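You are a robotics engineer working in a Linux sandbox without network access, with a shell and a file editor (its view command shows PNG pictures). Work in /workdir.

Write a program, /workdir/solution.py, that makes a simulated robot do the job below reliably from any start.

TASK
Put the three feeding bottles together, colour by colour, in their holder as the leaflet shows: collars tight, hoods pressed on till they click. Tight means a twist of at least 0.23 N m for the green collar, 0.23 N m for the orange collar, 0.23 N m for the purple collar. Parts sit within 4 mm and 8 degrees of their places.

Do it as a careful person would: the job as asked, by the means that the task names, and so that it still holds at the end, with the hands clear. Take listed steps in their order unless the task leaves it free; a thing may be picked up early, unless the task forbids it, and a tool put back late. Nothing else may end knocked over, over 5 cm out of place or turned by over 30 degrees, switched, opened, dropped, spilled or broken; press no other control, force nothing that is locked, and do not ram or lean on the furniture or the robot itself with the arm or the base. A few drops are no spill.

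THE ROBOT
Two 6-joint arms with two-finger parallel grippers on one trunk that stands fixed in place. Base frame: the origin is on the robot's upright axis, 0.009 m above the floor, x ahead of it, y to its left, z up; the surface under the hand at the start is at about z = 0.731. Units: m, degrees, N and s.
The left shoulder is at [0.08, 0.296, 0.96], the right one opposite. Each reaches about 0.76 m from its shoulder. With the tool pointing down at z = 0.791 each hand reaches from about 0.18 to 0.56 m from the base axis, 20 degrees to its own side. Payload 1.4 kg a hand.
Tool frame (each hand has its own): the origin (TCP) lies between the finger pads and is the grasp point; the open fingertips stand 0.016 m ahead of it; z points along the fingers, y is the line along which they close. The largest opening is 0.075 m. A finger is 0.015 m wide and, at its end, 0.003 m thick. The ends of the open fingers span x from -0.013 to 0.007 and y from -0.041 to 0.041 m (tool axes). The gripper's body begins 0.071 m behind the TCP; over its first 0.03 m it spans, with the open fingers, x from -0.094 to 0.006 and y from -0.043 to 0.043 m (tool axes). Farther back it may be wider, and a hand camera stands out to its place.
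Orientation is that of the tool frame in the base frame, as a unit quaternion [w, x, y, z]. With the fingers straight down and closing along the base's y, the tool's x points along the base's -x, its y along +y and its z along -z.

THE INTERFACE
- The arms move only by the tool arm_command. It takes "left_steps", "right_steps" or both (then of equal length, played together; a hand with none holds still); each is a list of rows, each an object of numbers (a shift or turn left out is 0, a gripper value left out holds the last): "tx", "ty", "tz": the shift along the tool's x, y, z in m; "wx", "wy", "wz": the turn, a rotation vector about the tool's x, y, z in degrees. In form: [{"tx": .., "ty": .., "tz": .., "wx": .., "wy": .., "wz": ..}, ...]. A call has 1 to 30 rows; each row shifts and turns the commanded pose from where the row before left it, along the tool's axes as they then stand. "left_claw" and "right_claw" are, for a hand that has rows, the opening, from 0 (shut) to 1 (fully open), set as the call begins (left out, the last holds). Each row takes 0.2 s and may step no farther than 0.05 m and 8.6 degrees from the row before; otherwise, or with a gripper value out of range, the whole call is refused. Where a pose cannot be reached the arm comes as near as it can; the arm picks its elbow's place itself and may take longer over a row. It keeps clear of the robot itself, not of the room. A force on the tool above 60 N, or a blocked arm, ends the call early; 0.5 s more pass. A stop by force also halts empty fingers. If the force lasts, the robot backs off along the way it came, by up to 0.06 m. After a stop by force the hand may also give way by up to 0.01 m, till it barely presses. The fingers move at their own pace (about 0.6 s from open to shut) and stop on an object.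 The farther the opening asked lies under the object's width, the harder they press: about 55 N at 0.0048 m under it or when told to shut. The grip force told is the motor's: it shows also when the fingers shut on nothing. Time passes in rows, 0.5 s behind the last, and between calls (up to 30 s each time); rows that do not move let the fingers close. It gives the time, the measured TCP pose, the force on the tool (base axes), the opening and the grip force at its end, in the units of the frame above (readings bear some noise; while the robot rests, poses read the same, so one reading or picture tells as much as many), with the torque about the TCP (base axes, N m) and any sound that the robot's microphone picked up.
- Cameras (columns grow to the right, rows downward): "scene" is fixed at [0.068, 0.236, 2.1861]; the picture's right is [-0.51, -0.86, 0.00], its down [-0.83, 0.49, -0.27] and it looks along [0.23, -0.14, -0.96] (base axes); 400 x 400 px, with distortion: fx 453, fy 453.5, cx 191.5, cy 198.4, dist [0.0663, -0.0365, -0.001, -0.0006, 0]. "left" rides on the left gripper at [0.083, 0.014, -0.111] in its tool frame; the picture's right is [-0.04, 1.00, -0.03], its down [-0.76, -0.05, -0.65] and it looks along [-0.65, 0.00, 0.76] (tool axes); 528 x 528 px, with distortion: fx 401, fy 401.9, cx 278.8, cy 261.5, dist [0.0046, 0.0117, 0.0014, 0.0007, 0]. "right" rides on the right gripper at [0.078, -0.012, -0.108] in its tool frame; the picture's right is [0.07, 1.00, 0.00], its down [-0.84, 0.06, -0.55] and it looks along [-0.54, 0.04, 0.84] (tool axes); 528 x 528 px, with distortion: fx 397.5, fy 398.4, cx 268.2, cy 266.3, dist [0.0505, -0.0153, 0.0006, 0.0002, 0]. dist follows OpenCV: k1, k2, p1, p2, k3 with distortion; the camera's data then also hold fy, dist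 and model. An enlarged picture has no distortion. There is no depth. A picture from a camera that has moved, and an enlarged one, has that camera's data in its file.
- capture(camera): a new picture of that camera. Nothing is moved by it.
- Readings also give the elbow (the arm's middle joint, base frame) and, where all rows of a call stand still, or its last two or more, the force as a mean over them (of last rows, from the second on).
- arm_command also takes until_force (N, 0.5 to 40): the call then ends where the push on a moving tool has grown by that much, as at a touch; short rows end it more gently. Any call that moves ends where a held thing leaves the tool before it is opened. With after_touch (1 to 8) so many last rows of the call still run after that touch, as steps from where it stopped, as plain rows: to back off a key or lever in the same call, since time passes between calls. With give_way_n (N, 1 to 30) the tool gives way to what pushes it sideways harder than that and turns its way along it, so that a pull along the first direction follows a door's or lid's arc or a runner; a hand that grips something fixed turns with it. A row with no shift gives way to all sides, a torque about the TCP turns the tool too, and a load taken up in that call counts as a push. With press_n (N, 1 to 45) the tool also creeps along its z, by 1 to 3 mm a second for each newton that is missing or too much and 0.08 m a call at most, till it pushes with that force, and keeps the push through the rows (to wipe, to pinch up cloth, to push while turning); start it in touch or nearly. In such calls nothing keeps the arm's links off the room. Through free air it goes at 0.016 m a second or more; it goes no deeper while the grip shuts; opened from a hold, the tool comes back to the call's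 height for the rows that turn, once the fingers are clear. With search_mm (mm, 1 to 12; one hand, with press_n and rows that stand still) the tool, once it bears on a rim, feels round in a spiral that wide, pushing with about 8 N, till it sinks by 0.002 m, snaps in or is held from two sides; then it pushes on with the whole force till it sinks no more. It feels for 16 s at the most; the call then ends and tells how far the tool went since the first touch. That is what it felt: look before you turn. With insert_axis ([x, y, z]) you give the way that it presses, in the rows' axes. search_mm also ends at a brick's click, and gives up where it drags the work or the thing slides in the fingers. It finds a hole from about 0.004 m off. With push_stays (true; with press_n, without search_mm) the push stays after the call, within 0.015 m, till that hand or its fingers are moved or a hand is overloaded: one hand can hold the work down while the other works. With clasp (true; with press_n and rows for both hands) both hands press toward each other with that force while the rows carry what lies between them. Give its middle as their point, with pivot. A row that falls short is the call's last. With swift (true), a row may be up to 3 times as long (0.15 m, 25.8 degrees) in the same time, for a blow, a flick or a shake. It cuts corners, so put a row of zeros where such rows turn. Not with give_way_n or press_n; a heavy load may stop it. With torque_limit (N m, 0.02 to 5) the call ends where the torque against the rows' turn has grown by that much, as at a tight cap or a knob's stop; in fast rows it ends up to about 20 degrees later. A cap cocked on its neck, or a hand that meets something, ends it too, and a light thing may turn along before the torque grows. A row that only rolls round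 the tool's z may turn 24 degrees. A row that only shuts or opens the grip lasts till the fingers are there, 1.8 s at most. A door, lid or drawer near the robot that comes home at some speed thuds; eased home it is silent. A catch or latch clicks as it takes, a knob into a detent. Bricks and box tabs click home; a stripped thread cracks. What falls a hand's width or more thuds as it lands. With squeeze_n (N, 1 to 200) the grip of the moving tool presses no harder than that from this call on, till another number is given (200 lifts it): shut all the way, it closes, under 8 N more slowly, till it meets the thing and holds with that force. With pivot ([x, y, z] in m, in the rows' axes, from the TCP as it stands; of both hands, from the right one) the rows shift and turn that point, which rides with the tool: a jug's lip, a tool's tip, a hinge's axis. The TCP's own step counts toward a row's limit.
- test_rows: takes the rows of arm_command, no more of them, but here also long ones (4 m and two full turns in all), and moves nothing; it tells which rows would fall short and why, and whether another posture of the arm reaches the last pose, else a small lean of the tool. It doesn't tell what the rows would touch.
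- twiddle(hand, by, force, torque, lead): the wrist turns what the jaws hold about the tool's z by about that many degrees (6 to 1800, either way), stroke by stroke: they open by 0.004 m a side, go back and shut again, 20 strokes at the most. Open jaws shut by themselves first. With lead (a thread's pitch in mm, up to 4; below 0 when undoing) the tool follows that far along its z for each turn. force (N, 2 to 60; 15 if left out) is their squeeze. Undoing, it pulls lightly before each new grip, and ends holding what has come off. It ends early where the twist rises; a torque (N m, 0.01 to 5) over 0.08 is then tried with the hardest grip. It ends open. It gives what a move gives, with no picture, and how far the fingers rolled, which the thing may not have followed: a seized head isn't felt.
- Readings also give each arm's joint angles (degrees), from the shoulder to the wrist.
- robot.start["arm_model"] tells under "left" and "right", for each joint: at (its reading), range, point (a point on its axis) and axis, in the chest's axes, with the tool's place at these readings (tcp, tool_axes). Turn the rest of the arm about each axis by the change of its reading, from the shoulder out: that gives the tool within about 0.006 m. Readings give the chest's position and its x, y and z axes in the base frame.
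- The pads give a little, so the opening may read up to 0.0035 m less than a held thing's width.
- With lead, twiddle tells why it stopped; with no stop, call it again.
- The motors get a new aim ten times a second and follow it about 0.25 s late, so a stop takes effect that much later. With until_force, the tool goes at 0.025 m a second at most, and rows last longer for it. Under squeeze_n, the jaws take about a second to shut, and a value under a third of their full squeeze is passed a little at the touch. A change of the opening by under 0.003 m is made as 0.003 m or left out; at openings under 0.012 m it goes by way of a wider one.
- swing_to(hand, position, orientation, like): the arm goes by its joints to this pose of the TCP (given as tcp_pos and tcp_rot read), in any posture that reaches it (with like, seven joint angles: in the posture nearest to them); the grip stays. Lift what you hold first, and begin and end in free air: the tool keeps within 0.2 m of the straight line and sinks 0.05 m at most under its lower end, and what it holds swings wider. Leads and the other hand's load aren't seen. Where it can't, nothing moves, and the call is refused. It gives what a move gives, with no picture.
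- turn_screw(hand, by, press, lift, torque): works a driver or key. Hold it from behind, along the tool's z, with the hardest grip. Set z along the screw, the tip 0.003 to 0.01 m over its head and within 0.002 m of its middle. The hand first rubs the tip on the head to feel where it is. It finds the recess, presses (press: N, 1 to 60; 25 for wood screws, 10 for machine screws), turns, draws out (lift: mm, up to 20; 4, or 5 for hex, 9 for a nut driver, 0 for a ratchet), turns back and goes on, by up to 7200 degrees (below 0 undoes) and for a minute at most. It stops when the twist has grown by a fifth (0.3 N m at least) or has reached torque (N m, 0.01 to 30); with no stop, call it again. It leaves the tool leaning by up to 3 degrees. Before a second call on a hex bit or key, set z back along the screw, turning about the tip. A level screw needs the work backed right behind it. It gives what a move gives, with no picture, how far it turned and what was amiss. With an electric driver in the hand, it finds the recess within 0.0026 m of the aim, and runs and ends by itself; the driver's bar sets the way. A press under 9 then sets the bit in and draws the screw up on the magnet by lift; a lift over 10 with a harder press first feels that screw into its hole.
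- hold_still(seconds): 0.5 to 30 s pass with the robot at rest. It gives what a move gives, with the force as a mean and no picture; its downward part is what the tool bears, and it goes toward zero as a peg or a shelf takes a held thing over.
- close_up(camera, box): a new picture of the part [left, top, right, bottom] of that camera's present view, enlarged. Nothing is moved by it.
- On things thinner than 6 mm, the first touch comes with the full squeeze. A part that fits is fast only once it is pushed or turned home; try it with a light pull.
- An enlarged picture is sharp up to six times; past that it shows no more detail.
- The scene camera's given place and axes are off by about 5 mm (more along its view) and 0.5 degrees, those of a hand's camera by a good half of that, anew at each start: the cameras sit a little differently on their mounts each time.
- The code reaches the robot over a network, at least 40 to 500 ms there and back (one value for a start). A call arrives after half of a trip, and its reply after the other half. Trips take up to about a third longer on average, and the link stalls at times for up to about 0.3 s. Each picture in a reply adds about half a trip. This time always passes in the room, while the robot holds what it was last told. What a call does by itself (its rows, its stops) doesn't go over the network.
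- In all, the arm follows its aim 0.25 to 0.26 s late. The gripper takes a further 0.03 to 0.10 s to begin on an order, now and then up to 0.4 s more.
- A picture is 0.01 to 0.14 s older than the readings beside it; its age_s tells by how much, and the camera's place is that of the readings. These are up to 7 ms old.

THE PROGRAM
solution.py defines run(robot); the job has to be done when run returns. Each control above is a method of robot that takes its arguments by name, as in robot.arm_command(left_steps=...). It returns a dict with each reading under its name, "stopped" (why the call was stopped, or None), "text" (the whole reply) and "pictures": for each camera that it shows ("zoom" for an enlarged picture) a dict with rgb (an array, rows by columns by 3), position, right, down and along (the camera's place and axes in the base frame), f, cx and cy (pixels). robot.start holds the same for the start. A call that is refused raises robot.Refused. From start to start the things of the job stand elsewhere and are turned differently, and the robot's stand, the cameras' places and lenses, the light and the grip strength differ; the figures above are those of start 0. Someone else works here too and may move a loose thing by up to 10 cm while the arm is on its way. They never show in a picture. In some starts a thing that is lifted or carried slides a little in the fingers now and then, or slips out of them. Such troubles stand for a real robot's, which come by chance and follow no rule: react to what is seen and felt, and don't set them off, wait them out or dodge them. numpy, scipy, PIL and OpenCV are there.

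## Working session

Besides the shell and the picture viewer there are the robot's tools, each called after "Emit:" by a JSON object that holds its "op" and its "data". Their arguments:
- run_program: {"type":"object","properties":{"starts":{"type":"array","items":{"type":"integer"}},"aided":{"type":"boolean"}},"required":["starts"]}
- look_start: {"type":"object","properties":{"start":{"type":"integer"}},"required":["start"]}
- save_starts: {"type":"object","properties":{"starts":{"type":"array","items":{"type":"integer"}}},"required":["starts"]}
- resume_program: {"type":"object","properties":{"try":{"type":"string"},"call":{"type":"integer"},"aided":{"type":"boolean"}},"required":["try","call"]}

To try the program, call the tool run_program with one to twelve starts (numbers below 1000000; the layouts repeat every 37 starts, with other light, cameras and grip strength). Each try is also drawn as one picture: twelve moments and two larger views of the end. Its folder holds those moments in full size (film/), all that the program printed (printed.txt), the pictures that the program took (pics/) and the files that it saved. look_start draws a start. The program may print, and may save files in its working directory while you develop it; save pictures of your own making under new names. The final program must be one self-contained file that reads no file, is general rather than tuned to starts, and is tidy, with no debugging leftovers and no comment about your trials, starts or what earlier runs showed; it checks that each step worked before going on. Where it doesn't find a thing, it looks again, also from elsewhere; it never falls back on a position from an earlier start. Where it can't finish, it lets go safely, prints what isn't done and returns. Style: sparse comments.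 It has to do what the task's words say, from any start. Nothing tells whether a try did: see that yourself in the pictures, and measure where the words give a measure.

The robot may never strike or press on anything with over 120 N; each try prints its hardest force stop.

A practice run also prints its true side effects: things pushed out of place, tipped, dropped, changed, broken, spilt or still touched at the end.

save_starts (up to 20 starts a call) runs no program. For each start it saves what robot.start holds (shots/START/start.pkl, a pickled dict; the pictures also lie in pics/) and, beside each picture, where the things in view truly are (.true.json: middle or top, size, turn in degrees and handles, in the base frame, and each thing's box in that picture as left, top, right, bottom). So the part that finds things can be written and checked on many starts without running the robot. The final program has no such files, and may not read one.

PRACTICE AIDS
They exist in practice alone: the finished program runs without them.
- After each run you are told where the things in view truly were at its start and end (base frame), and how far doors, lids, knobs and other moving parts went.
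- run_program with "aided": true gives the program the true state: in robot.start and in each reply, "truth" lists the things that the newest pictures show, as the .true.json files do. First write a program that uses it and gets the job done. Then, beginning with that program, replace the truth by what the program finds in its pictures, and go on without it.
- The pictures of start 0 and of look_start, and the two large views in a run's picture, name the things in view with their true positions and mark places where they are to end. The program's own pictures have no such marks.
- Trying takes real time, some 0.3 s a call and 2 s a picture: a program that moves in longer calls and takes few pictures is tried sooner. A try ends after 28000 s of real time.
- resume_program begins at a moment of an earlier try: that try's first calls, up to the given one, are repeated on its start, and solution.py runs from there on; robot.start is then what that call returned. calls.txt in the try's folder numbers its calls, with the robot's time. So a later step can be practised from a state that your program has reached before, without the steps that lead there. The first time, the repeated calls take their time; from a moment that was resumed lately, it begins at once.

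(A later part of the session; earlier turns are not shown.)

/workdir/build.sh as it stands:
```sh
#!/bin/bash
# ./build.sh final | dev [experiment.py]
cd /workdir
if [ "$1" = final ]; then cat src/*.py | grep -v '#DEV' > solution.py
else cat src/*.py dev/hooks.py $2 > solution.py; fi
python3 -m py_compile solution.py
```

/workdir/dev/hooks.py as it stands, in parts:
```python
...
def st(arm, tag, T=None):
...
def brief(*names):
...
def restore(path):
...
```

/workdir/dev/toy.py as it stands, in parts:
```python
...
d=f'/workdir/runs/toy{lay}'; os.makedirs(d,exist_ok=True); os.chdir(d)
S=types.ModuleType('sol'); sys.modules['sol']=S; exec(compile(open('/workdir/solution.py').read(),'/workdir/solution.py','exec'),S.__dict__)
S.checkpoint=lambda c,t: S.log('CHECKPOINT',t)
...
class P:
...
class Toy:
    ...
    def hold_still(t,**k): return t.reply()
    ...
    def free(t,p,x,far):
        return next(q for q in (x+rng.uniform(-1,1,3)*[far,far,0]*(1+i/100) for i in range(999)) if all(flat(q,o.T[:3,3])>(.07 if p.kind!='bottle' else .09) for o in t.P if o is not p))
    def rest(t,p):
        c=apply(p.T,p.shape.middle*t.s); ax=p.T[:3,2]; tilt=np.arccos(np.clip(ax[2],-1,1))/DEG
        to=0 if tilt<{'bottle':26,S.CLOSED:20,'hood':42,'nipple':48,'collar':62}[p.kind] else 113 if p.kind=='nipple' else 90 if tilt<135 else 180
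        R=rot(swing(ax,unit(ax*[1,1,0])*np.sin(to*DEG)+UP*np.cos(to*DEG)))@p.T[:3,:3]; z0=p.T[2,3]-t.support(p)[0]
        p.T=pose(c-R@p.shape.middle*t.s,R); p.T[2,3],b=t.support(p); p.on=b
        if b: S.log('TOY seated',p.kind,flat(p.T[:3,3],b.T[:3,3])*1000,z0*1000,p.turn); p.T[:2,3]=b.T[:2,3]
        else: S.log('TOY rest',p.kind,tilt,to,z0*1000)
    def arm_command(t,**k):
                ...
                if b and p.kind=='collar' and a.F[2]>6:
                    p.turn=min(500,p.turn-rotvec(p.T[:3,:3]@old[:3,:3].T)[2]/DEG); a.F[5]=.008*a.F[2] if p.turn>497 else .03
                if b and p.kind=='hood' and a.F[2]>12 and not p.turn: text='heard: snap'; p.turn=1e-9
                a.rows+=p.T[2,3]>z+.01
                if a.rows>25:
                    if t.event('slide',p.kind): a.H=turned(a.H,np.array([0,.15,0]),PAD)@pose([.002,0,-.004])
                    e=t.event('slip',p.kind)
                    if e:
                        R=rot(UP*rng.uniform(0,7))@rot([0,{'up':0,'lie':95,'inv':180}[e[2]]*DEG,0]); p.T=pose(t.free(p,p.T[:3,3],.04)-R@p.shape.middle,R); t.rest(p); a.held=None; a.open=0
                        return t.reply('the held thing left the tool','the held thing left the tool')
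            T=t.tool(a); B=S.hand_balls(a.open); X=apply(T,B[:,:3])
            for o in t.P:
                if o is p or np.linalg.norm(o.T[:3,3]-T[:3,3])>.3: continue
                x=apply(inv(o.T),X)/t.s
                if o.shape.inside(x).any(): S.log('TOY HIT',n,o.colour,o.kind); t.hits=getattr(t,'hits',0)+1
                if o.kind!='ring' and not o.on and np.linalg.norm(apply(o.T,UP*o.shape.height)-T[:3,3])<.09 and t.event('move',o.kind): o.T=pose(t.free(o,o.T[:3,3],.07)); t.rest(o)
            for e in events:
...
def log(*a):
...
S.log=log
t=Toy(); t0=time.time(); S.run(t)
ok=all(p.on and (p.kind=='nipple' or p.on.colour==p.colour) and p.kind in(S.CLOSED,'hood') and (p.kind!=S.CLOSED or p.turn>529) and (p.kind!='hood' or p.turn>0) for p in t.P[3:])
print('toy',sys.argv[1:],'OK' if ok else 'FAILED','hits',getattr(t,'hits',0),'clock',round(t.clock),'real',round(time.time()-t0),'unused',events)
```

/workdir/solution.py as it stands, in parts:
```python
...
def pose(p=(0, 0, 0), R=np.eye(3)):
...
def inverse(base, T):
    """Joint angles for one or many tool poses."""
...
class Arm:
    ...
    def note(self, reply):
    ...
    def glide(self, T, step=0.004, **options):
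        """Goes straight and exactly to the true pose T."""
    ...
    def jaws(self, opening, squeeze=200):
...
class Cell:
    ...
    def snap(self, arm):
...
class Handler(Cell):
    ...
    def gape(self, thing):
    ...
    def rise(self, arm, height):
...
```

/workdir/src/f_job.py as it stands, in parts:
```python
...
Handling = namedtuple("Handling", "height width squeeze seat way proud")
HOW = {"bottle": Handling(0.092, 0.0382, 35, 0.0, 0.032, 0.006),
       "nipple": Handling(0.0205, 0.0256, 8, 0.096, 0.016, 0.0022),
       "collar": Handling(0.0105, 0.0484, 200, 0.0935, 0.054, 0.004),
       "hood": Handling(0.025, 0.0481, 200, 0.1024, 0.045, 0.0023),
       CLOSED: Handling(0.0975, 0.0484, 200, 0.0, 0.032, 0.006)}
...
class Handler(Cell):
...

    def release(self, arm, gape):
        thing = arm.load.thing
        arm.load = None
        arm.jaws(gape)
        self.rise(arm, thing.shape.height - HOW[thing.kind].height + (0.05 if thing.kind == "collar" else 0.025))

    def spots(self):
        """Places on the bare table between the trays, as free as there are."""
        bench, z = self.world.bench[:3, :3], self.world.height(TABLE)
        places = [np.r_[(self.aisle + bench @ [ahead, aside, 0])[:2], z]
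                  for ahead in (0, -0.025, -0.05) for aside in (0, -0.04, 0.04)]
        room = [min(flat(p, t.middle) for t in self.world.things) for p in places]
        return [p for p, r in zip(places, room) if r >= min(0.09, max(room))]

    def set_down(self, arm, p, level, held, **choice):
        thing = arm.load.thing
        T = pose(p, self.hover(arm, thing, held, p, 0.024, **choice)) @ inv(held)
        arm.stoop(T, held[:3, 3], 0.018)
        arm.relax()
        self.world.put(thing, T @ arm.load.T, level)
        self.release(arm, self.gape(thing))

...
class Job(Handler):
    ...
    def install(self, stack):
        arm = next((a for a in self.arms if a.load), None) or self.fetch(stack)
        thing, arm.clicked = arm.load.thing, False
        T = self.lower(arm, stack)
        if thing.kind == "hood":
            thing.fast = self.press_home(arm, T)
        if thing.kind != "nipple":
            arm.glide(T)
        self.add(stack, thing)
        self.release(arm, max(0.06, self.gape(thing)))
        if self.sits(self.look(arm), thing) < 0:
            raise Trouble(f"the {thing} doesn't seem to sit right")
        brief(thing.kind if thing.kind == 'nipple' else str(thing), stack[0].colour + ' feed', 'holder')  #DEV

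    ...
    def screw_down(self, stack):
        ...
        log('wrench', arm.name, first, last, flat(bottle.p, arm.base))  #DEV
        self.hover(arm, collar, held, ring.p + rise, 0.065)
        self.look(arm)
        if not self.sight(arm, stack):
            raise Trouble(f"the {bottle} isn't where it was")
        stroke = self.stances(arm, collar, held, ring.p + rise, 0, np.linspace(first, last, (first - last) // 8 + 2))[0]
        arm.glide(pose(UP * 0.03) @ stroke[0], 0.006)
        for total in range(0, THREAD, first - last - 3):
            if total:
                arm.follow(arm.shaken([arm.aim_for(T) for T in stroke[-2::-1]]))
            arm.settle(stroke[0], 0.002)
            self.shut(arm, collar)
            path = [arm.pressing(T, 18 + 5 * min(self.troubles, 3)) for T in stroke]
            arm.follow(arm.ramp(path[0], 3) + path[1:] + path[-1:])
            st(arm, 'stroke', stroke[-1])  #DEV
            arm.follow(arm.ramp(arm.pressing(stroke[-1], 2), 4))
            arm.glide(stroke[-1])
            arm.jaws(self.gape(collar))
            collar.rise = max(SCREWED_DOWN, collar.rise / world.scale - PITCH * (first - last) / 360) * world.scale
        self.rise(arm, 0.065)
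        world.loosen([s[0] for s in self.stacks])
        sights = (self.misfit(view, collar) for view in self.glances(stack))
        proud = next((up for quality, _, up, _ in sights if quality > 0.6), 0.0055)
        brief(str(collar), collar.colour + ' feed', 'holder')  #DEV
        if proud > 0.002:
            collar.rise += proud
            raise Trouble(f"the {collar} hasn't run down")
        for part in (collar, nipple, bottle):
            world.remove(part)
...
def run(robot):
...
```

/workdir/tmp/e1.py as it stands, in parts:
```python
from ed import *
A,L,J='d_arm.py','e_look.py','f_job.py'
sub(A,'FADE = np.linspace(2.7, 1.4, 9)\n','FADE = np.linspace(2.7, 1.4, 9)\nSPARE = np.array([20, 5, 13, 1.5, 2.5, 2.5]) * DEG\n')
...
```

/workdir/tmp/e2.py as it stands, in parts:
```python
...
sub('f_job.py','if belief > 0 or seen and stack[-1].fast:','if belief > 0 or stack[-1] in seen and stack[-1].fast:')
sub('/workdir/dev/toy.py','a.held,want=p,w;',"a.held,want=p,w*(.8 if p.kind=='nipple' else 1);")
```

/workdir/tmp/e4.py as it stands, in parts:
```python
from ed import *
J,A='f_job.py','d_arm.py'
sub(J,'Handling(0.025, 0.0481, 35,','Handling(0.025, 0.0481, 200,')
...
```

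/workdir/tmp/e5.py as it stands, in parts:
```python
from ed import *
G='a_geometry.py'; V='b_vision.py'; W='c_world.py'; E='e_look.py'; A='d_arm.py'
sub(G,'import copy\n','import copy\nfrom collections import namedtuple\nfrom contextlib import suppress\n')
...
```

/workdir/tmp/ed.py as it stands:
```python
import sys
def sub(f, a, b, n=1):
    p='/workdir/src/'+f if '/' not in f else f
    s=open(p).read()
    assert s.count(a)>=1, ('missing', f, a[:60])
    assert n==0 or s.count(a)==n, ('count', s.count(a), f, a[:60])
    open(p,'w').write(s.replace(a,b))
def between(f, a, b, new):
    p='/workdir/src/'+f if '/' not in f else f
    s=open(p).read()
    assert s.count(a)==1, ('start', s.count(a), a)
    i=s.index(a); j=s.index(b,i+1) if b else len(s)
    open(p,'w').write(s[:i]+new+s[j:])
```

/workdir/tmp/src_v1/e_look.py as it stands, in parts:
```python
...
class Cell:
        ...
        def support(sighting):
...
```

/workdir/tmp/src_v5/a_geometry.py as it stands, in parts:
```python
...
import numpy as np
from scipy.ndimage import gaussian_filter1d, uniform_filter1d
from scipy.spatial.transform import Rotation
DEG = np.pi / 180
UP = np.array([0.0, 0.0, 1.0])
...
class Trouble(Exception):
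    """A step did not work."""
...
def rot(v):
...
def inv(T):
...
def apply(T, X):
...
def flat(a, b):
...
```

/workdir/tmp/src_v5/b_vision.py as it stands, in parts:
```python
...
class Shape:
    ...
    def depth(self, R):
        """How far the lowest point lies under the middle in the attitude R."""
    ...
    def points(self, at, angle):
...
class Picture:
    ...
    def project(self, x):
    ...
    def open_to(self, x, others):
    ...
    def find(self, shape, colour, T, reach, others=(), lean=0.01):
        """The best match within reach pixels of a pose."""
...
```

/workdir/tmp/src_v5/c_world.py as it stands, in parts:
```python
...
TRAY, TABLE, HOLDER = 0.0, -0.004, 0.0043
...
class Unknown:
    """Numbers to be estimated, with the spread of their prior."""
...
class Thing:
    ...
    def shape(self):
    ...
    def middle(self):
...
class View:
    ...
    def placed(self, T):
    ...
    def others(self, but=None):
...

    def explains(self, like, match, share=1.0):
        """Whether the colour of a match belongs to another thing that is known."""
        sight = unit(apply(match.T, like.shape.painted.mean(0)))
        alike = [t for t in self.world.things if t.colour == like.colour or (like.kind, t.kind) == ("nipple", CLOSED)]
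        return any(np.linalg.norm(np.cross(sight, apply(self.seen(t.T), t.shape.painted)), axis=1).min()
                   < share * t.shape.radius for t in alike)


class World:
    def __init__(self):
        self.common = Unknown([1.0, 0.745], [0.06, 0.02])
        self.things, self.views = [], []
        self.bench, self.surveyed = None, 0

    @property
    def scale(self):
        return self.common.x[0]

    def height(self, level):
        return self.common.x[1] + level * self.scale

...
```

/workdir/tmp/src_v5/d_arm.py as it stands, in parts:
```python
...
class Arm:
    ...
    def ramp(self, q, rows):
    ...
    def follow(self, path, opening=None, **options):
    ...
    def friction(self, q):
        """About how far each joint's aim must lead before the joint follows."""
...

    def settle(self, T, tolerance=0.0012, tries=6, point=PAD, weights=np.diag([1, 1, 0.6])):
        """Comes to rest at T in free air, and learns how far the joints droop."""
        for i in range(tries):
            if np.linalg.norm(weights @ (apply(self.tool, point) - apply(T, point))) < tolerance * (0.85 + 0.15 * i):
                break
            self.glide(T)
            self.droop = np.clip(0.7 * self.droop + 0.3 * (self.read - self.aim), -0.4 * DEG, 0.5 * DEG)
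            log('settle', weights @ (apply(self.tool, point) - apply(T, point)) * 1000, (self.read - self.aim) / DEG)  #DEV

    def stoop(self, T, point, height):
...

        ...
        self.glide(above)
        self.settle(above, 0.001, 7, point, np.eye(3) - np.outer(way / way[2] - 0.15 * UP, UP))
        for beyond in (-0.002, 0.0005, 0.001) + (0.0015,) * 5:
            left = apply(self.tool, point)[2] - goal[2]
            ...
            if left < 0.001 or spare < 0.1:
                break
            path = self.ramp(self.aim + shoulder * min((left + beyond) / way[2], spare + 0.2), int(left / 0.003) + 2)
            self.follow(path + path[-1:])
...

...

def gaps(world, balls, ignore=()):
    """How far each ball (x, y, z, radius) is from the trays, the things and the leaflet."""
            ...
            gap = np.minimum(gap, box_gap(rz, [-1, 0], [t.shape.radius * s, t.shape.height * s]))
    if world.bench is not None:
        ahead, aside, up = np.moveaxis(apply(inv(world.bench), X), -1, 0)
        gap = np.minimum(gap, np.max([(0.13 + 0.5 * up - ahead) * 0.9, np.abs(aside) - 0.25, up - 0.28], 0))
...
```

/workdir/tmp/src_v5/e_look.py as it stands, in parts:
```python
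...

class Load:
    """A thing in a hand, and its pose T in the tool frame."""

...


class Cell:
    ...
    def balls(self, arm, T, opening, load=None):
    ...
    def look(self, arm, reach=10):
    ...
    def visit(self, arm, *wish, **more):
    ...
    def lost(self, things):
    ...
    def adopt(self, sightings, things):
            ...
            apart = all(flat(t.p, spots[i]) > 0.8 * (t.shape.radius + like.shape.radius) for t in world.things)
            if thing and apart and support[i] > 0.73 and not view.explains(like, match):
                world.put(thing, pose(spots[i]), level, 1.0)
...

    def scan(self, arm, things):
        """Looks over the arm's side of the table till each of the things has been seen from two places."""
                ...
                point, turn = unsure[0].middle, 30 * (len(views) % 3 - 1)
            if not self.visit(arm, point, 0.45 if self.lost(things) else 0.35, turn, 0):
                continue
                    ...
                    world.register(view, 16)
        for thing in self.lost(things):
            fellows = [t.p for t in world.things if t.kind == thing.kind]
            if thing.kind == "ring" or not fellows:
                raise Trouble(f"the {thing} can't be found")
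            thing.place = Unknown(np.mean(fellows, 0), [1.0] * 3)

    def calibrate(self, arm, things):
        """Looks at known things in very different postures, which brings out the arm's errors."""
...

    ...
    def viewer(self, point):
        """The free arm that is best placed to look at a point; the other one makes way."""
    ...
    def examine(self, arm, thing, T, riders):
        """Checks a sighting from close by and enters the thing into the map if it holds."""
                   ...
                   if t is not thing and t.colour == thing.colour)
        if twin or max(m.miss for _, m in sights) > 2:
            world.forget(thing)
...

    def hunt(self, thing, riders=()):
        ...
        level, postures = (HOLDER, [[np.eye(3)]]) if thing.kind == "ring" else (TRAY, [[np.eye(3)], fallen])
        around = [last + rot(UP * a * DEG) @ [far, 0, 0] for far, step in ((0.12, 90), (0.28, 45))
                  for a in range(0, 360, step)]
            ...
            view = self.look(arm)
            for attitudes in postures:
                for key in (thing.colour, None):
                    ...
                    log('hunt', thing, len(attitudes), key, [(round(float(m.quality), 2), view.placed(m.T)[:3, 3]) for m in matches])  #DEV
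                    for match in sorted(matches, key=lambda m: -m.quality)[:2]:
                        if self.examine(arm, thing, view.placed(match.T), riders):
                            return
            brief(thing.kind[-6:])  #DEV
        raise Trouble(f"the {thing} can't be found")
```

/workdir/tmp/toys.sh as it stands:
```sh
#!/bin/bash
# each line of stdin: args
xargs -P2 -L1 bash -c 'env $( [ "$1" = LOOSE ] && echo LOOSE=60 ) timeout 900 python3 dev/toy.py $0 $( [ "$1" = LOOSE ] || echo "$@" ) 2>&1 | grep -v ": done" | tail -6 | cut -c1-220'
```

```bash
cd /workdir/tmp; cat > e7.py <<'EOF'
from ed import *
f='d_arm.py'
sub(f,'def settle(self, T, tolerance=0.0012, tries=6,','def settle(self, T, tolerance=0.0012, tries=14,')
sub(f,'''        self.settle(above, 0.001, 7, point,''','''        self.settle(above, 0.001, 10, point,''')
between(f,'''        for beyond in (-0.002, 0.0005, 0.001) + (0.0015,) * 5:''','''            path = self.ramp(self.aim + shoulder''','''        was = apply(self.tool, point)
        for i, beyond in enumerate((-0.002, 0.0005, 0.001) + (0.0015,) * 5):
            now = apply(self.tool, point)
            left, skids, was = now[2] - goal[2], flat(now, was) > 0.0008 + was[2] - now[2], now
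            spare = (1.65 * self.friction(q) - self.aim + self.read)[1] / DEG
            if left < (0.001 if i < 3 else 0.002) or spare < 0.1 or skids and i > 2:
                break
''')
f='f_job.py'
sub(f,'Handling(0.092, 0.0382','Handling(0.0935, 0.0382')
f='c_world.py'
sub(f,'''    def explains(self, like, match, share=1.0):''','''    def shows(self, points):
        x = apply(inv(self.camera), points) / self.world.scale
        within = np.abs(self.picture.project(x) / self.picture.size - 0.5).max(1) < 0.46
        return within & (np.linalg.norm(x, axis=1) < 0.6) & self.picture.open_to(x, self.others())

    def explains(self, like, match, share=1.0):''')
sub('a_geometry.py','import gaussian_filter1d,','import gaussian_filter, gaussian_filter1d,')
f='e_look.py'
between(f,'''    def scan(self, arm, things):''','''            if not self.visit(arm, point, 0.45''','''    def unseen(self, views, centre, spread):
        """The place about a centre of which the views have shown least."""
        offsets = np.mgrid[-3:3:25j, -3:3:25j].reshape(2, -1).T
        grid = np.c_[centre[:2] + offsets * spread, np.full(len(offsets), self.world.height(TRAY) + 0.02)]
        chance = np.exp(-0.5 * (offsets ** 2).sum(1)) * self.within_reach(grid)
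        for view in views:
            chance *= np.where(view.shows(grid), 0.2, 1)
        return grid[np.argmax(gaussian_filter(chance.reshape(25, 25), 0.15 / spread, mode="constant"))]

    def within_reach(self, points):
        near = np.min([np.linalg.norm((points - arm.base)[..., :2], axis=-1) for arm in self.arms], 0) < 0.72
        return near & (points[..., 0] > 0.12) & (leaflet_gap(self.world, points) > -0.04)

    def outlook(self, arm, things, views):
        """Where to look next, and from which side: all over the arm's side, and beside the like of what is missing."""
        for i, (bearing, far, turn) in enumerate(OUTLOOK):
            yield np.r_[(arm.base + rot(UP * bearing * arm.side * DEG) @ [far, 0, 0])[:2], self.world.height(TRAY)], turn
            for kind in sorted({t.kind for t in self.lost(things)}) * (i % 2):
                fellows = [t.p for t in self.world.things if t.kind == kind]
                if fellows and self.lost(self.parts[kind]):
                    yield self.unseen(views, np.mean(fellows, 0), 0.08), 30 * (i % 3 - 1)

    def scan(self, arm, things):
        """Looks about till each of the things has been seen from two places."""
        world, views, sightings = self.world, [], []
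        for point, turn in self.outlook(arm, things, views):
            unsure = [t for t in things if sum(t in v.matches for v in views) < 2]
            if not self.lost(things):
                if not unsure:
                    return
                point, turn = unsure[0].middle, 30 * (len(views) % 3 - 1)
''')
between(f,'''        for thing in self.lost(things):
            fellows''','''    def calibrate''','''        for thing in self.lost(things):
            fellows = [t.p for t in world.things if t.kind == thing.kind]
            if not fellows or thing.kind == "ring" and arm is self.right:
                raise Trouble(f"the {thing} can't be found")
            thing.place = Unknown(np.mean(fellows, 0), [1.0] * 3)

''')
sub(f,'''class Load:''','''# Bearing, distance and turn of the looks that cover an arm's side of the table.
OUTLOOK = ((0, 0.3, 0), (-40, 0.38, 0), (-5, 0.45, 0), (-10, 0.2, 0), (-45, 0.55, 0), (30, 0.27, 0), (-40, 0.22, 0),
           (15, 0.5, 0), (5, 0.22, 60), (-20, 0.6, 0), (0, 0.42, 45), (-30, 0.45, -45), (25, 0.42, -45),
           (-25, 0.3, 45), (40, 0.45, 0))


class Load:''')
sub(f,'''            if thing and apart and support[i] > 0.73 and''','''            if thing and apart and support[i] > 0.73 and self.within_reach(spots[i]) and''')
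sub(f,'''        if twin or max(m.miss for _, m in sights) > 2:''','''        aloft = thing.middle[2] - shape.depth(thing.R) - world.height(TRAY)
        propped = any(flat(t.middle, thing.middle) < 0.065 for t in world.things if t is not thing)
        if twin or max(m.miss for _, m in sights) > 2 or not -0.015 < aloft < (0.16 if propped else 0.015):''')
between(f,'''        around = [last + rot''','''            for attitudes in postures:''','''        views = []
        for i in range(16):
            point = self.unseen(views, last, 0.03 + 0.01 * i) if i else last
            arm = self.viewer(point)
            if not self.visit(arm, point, 0.36, (0, 50, -50)[i % 3], -10 * (i % 4 > 0)):
                continue
            view = self.look(arm)
            views.append(view)
''')
sub(f,'''                    for match in sorted(matches, key=lambda m: -m.quality)[:2]:
                        if self.examine(arm, thing, view.placed(match.T), riders):
                            return
''','''                    poses = [view.placed(match.T) for match in sorted(matches, key=lambda m: -m.quality)]
                    if any(self.examine(arm, thing, T, riders) for T in poses[:2] if self.within_reach(T[:3, 3])):
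                        return
''')
f='d_arm.py'
between(f,'''    if world.bench is not None:
        ahead''',None,'''    return np.minimum(gap, leaflet_gap(world, X)) - balls[..., 3]


''')
sub(f,'''def gaps(world, balls, ignore=()):''','''def leaflet_gap(world, X):
    """How far points are from the space behind the holder in which the leaflet stands."""
    if world.bench is None:
        return 1.0
    ahead, aside, up = np.moveaxis(apply(inv(world.bench), X), -1, 0)
    return np.max([(0.13 + 0.5 * up - ahead) * 0.9, np.abs(aside) - 0.25, up - 0.28], 0)


def gaps(world, balls, ignore=()):''')
EOF
python3 e7.py; cd ..; cat dev/lay.py | head -30 | cut -c1-200; python3 - <<'EOF'
import json,numpy as np,glob,pickle
# leaflet relative to holder in every run where seen
seen={}
for f in sorted(glob.glob('/workdir/runs/0*/calls.pkl')):
    lay=int(f.split('start')[1].split('/')[0])%37
    if lay in seen: continue
    try: x=pickle.load(open(f,'rb'))
    except Exception: continue
    T={}
    for c in x[-1][:90]:
        if isinstance(c[2],dict):
            for t in c[2].get('truth') or []: T.setdefault(t['name'],t)
    if 'bottle set leaflet' in T and 'bottle holder' in T: seen[lay]=T
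for lay in range(37):
    T={x['name']:x for f in('scene','left','right') for x in json.load(open(f'/workdir/shots/{lay}/pics/000_{f}.true.json'))['things']}
    if 'bottle set leaflet' in T: seen.setdefault(lay,T)
for lay,T in sorted(seen.items()):
    l,h=T['bottle set leaflet'],T['bottle holder']; a=np.radians(l['yaw']+90); d=np.array(l['centre'])-h['centre']
    print(lay,round(d[0]*np.cos(a)+d[1]*np.sin(a),3),round(-d[0]*np.sin(a)+d[1]*np.cos(a),3),l['yaw'],h['yaw'],l['size'],l.get('tilt'),l['foot_top_z'])
EOF
```

```text
import json,numpy as np
for s in range(37):
    T={x['name']:x for f in ('scene','left','right') for x in json.load(open(f'/workdir/shots/{s}/pics/000_{f}.true.json'))['things']}
    if 'bottle holder' not in T: print(s,'-'); continue
    x=T['bottle holder']; a=np.radians(x['yaw']); c=np.array(x['centre'][:2])
    R=[c+k*.078*x['size'][0]/.232*np.array([np.cos(a),np.sin(a)]) for k in (-1,0,1)]
    L=np.array([np.linalg.norm(r-[.06,.3]) for r in R]); Rr=np.array([np.linalg.norm(r-[.06,-.3]) for r in R])
    print(s,c,int(x['yaw']),'Lmax %.2f Rmax %.2f nearer max %.2f'%(L.max(),Rr.max(),np.minimum(L,Rr).max()),[k for k in T if not any(w in k for w in('bottle','nipple','collar','hood'))])
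0 0.259 0.005 -92.0 -88.0 [0.42, 0.193, 0.265] 0 [0.731, 0.996]
5 0.273 0.001 -105.0 -103.0 [0.42, 0.193, 0.265] 0 [0.737, 1.002]
7 0.265 0.011 -100.0 -98.0 [0.42, 0.193, 0.265] 0 [0.749, 1.014]
9 0.275 0.057 -96.0 -87.0 [0.42, 0.193, 0.265] 0 [0.742, 1.008]
10 0.266 0.023 -89.0 -100.0 [0.42, 0.193, 0.265] 0 [0.748, 1.013]
12 0.272 -0.007 -84.0 -78.0 [0.42, 0.193, 0.265] 0 [0.742, 1.007]
13 0.263 -0.013 -85.0 -86.0 [0.42, 0.193, 0.265] 0 [0.749, 1.015]
14 0.249 0.02 -79.0 -72.0 [0.42, 0.193, 0.265] 0 [0.739, 1.005]
18 0.271 -0.003 -94.0 -111.0 [0.42, 0.193, 0.265] 0 [0.737, 1.003]
19 0.236 0.01 -101.0 -93.0 [0.42, 0.193, 0.265] 0 [0.73, 0.996]
20 0.244 -0.006 -75.0 -74.0 [0.42, 0.193, 0.265] 0 [0.736, 1.001]
23 0.271 -0.022 -98.0 -131.0 [0.42, 0.193, 0.265] 0 [0.748, 1.014]
28 0.293 0.022 -78.0 -71.0 [0.42, 0.193, 0.265] 0 [0.738, 1.004]
30 0.258 0.012 -94.0 -89.0 [0.42, 0.193, 0.265] 0 [0.734, 0.999]
32 0.241 0.005 -79.0 -72.0 [0.42, 0.193, 0.265] 0 [0.74, 1.005]
34 0.249 -0.012 -95.0 -76.0 [0.42, 0.193, 0.265] 0 [0.743, 1.009]
36 0.282 0.038 -78.0 -92.0 [0.42, 0.193, 0.265] 0 [0.741, 1.007]
```

```bash
cd /workdir; cat > tmp/x_stuck.py <<'EOF'

def experiment(robot):
    job = restore('/workdir/runs/040_start0/ck_252_trouble.pkl'); arm = job.right
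    calls = pickle.load(open('/workdir/runs/040_start0/calls.pkl', 'rb'))[2]
    D = np.eye(4)
    for row in calls[250][1]['right_steps']:
        v = np.array([row[c] for c in ('tx', 'ty', 'tz', 'wx', 'wy', 'wz')]); D = D @ pose(v[:3], rot(v[3:] * DEG))
    arm.sent = arm.sent @ inv(D); arm.aim = inverse(arm.base, arm.sent); arm.note(robot.start)
    collar = job.stacks[1][-1]
    tell = lambda tag: (st(arm, tag), brief('orange collar', 'orange feed'))
    tell('start'); T = arm.tool
    arm.jaws(job.gape(collar)); tell('open')
    job.snap(arm); robot.close_up(camera='right', box=[170, 170, 410, 410])
    robot.hold_still(seconds=3); tell('held')
    for d in (4, 8, 12):
        arm.glide(pose(-UP * d / 1000) @ T); tell(f'dip {d}')
    job.rise(arm, 0.07); tell('risen')
EOF
./build.sh dev; cp solution.py tmp/sol_toy.py; sed -i "s#open('/workdir/solution.py')#open('/workdir/tmp/sol_toy.py')#; s#,'/workdir/solution.py','exec'#,'/workdir/tmp/sol_toy.py','exec'#" dev/toy.py; echo 'cat src/*.py dev/hooks.py > tmp/sol_toy.py' >> build.sh
(printf '%s\n' 28 1 3 25 31 17 15 35 5 23 | tmp/toys.sh > tmp/toy_out.txt 2>&1 &) ; ./build.sh dev tmp/x_stuck.py
```

```text
(no output)
```

Emit:
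{"op": "resume_program", "data": {"try": "040_start0", "call": 249, "aided": true}}

```text
start 0: the program ran to its end; ended at 591 s after 8 calls; force stops 0; side effects: none; picture: runs/043_start0/film.png
truly, at the start (base frame, m): bottle holder middle [0.517, 0.093, 0.745], turned -88.0 degrees; green feeding bottle middle [0.55, 0.33, 0.783], turned -170.0 degrees; silicone nipple middle [0.382, 0.472, 0.755], turned 176.0 degrees; orange feeding bottle middle [0.479, 0.389, 0.783], turned -61.0 degrees; silicone nipple middle [0.366, 0.4, 0.755], turned -50.0 degrees; purple feeding bottle middle [0.544, 0.473, 0.783], turned -148.0 degrees; silicone nipple middle [0.366, 0.315, 0.755], turned -128.0 degrees; green collar middle [0.406, -0.123, 0.744], turned -13.0 degrees; green hood middle [0.535, -0.091, 0.757], turned -111.0 degrees; orange collar middle [0.436, -0.244, 0.744], turned 16.0 degrees; orange hood middle [0.536, -0.239, 0.757], turned 161.0 degrees; purple collar middle [0.403, -0.193, 0.744], turned -82.0 degrees; purple hood middle [0.527, -0.162, 0.757], turned -125.0 degrees; bottle tray middle [0.461, 0.395, 0.737], turned -85.0 degrees; collar tray middle [0.476, -0.187, 0.737], turned -88.0 degrees
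truly, at the end (base frame, m): bottle holder middle [0.514, 0.087, 0.745], turned -87.0 degrees; green feeding bottle middle [0.511, 0.162, 0.787], turned 169.0 degrees; silicone nipple middle [0.518, 0.011, 0.851], turned 115.0 degrees; orange feeding bottle middle [0.514, 0.087, 0.787], turned -96.0 degrees; silicone nipple middle [0.514, 0.087, 0.851], turned -90.0 degrees; purple feeding bottle middle [0.518, 0.012, 0.787], turned 159.0 degrees; silicone nipple middle [0.511, 0.162, 0.851], turned -149.0 degrees; green collar middle [0.511, 0.162, 0.838], turned 32.0 degrees; green hood middle [0.536, -0.091, 0.757], turned -111.0 degrees; orange collar middle [0.514, 0.087, 0.837], turned 120.0 degrees; orange hood middle [0.536, -0.239, 0.757], turned 161.0 degrees; purple collar middle [0.403, -0.193, 0.744], turned -82.0 degrees; bottle set leaflet middle [0.776, 0.089, 0.863], turned -92.0 degrees; collar tray middle [0.476, -0.187, 0.737], turned -88.0 degrees; bottle tray middle [0.461, 0.395, 0.737], turned -85.0 degrees
```

```bash
cd /workdir; ./L 043_start0; cat tmp/toy_out.txt; ls runs/043_start0/pics
```

```text
[252 0] start gap 0.005 F [0. -0.4 -0.3] M [0.01 0.03 0.02] open 44.9 54.6
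[252 0] T bottle [0.514, 0.087] z0.739 yaw-99.0 tilt0 collar [0.514, 0.087] z0.829 yaw117.0 tilt0 
[253 574.0] open gap 0.005 F [-0.7 -1.3 -0.7] M [0.02 -0.01 0.04] open 68.6 0.1
[253 574.0] T bottle [0.509, 0.089] z0.739 yaw-99.0 tilt8 collar [0.503, 0.091] z0.827 yaw117.0 tilt8 
[256 578.4] held gap 0.005 F [-0.7 -1.3 -0.7] M [0.02 -0.01 0.04] open 68.6 0.1
[256 578.4] T bottle [0.509, 0.089] z0.739 yaw-99.0 tilt8 collar [0.503, 0.091] z0.827 yaw118.0 tilt8 
[257 581.5] dip 4 gap 0.003 F [-0.1 0.4 0.] M [0. 0.02 -0.01] open 69.0 0.2
[257 581.5] T bottle [0.514, 0.087] z0.738 yaw-96.0 tilt0 collar [0.514, 0.087] z0.828 yaw120.0 tilt0 
[258 584.4] dip 8 gap 0.006 F [0.3 -0.1 -0.7] M [0.02 -0.01 -0.01] open 69.0 0.1
[258 584.4] T bottle [0.514, 0.087] z0.738 yaw-96.0 tilt0 collar [0.514, 0.087] z0.828 yaw120.0 tilt0 
[259 587.3] dip 12 gap 0.007 F [-0.6 -0.4 -0.1] M [-0.01 0. 0.01] open 69.0 0.0
[259 587.3] T bottle [0.514, 0.087] z0.738 yaw-96.0 tilt0 collar [0.514, 0.087] z0.828 yaw120.0 tilt0 
[260 591.3] risen gap 0.002 F [1.3 1. -0.2] M [-0.01 0. -0.02] open 69.0 0.1
[260 591.3] T bottle [0.514, 0.087] z0.738 yaw-96.0 tilt0 collar [0.514, 0.087] z0.828 yaw120.0 tilt0 
[260 591.3] cpu 0.1357
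toy ['1'] OK hits 0 clock 1298 real 70 unused []
toy ['28'] OK hits 0 clock 1288 real 70 unused []
toy ['3'] OK hits 0 clock 1441 real 75 unused []
toy ['25'] OK hits 0 clock 1587 real 86 unused []
toy ['31'] OK hits 0 clock 1420 real 73 unused []
toy ['17'] OK hits 0 clock 1543 real 94 unused []
toy ['15'] OK hits 0 clock 1519 real 87 unused []
toy ['35'] OK hits 0 clock 1510 real 69 unused []
toy ['5'] OK hits 0 clock 1315 real 65 unused []
toy ['23'] OK hits 0 clock 1262 real 65 unused []
296_right.json
296_right.png
297_zoom.json
297_zoom.png
```

```bash
cd /workdir/tmp; cat > e7.py <<'EOF'
from ed import *
f='f_job.py'
between(f,'''    def release(self, arm, gape):''','''    def spots(self):''','''    def release(self, arm, thing, gape):
        """Opens the fingers, shakes them free of the thing, which may cling to one, and lifts them off."""
        arm.load = None
        arm.jaws(gape)
        T = arm.tool
        for dip in (0.004, 0.007, 0.01) * (thing.level == HOLDER):
            arm.glide(pose(-UP * dip) @ T)
            view = self.snap(arm)
            quality = view.picture.find(thing.shape, thing.colour, view.seen(thing.T), 12, view.others(thing)).quality
            log('release', thing, quality)  #DEV
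            if quality > 0.45:
                break
        height = thing.shape.height - HOW[thing.kind].height + (0.055 if thing.kind == "collar" else 0.025)
        arm.glide(pose(UP * height) @ T, 0.012)

''')
sub(f,'self.release(arm, self.gape(thing))','self.release(arm, thing, self.gape(thing))')
sub(f,'self.release(arm, max(0.06','self.release(arm, thing, max(0.06')
sub(f,'''            if total:
                arm.follow(''','''            if total:
                arm.jaws(self.gape(collar))
                arm.follow(''')
sub(f,'''            arm.glide(stroke[-1])
            arm.jaws(self.gape(collar))
''','''            arm.glide(stroke[-1])
''')
sub(f,'''        self.rise(arm, 0.065)
        world.loosen''','''        self.release(arm, collar, self.gape(collar))
        world.loosen''')
f='/workdir/dev/toy.py'
sub(f,'''                    if e:
                        R=rot(''','''                    if e:
                        if os.environ.get('FORK'): t.fork(p)
                        R=rot(''')
sub(f,"t.free(p,p.T[:3,3],.04)-R@p.shape.middle","t.free(p,getattr(t,'near',p.T[:3,3]),.04)-R@p.shape.middle")
sub(f,'''    def rest(t,p):''','''    def fork(t,p):
        global rng
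        for k in os.environ['FORK'].split(','):
            sys.stdout.flush()
            if os.fork()==0:
                rng=np.random.default_rng(int(k)+100*lay); t.goal=(p,k,t.clock); S._LOG=open(f'log_{p.kind}_{k}.txt','w')
                t.near=t.P[rng.integers(3)].T[:3,3]+[-.02,0,0] if int(k)%3 else p.T[:3,3]; t.said=[]; S.print=lambda *a: t.said.append(str(a[0])[:50]); return
            os.wait()
        os._exit(0)
    def end(t,ok):
        p,k,c=t.goal; print(lay,p.kind,k,'OK' if ok else 'FAILED',round(t.clock-c),'hits',getattr(t,'hits',0),list(dict.fromkeys(t.said))[:2],flush=True); os._exit(0)
    def rest(t,p):''')
sub(f,'''        else: S.log('TOY rest',p.kind,tilt,to,z0*1000)''','''        else: S.log('TOY rest',p.kind,tilt,to,z0*1000,p.T[:3,3],p.T[:3,2])
        if b and getattr(t,'goal',[0])[0] is p: t.end(True)''')
sub(f,'''S.run(t)
''','''S.run(t)
if hasattr(t,'goal'): t.end(False)
''')
EOF
python3 e7.py; cd ..; ./build.sh dev; cat > tmp/forks.sh <<'EOF'
#!/bin/bash
xargs -P2 -L1 bash -c 'timeout 3000 python3 dev/toy.py $0 "$@" 2>&1 | tail -12 | cut -c1-200'
EOF
chmod +x tmp/forks.sh; (export FORK=0,1,2,3,4,5; printf '%s\n' "5 slip:bottle:lie" "23 slip:nipple:lie" "9 slip:hood:lie" "19 slip:bottle:lie:2" "0 slip:nipple:lie:2" "20 slip:hood:lie:2" "7 slip:collar:inv" "12 slip:hood:inv" | tmp/forks.sh > tmp/fork_out.txt 2>&1 &)
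```

```text
(no output)
```

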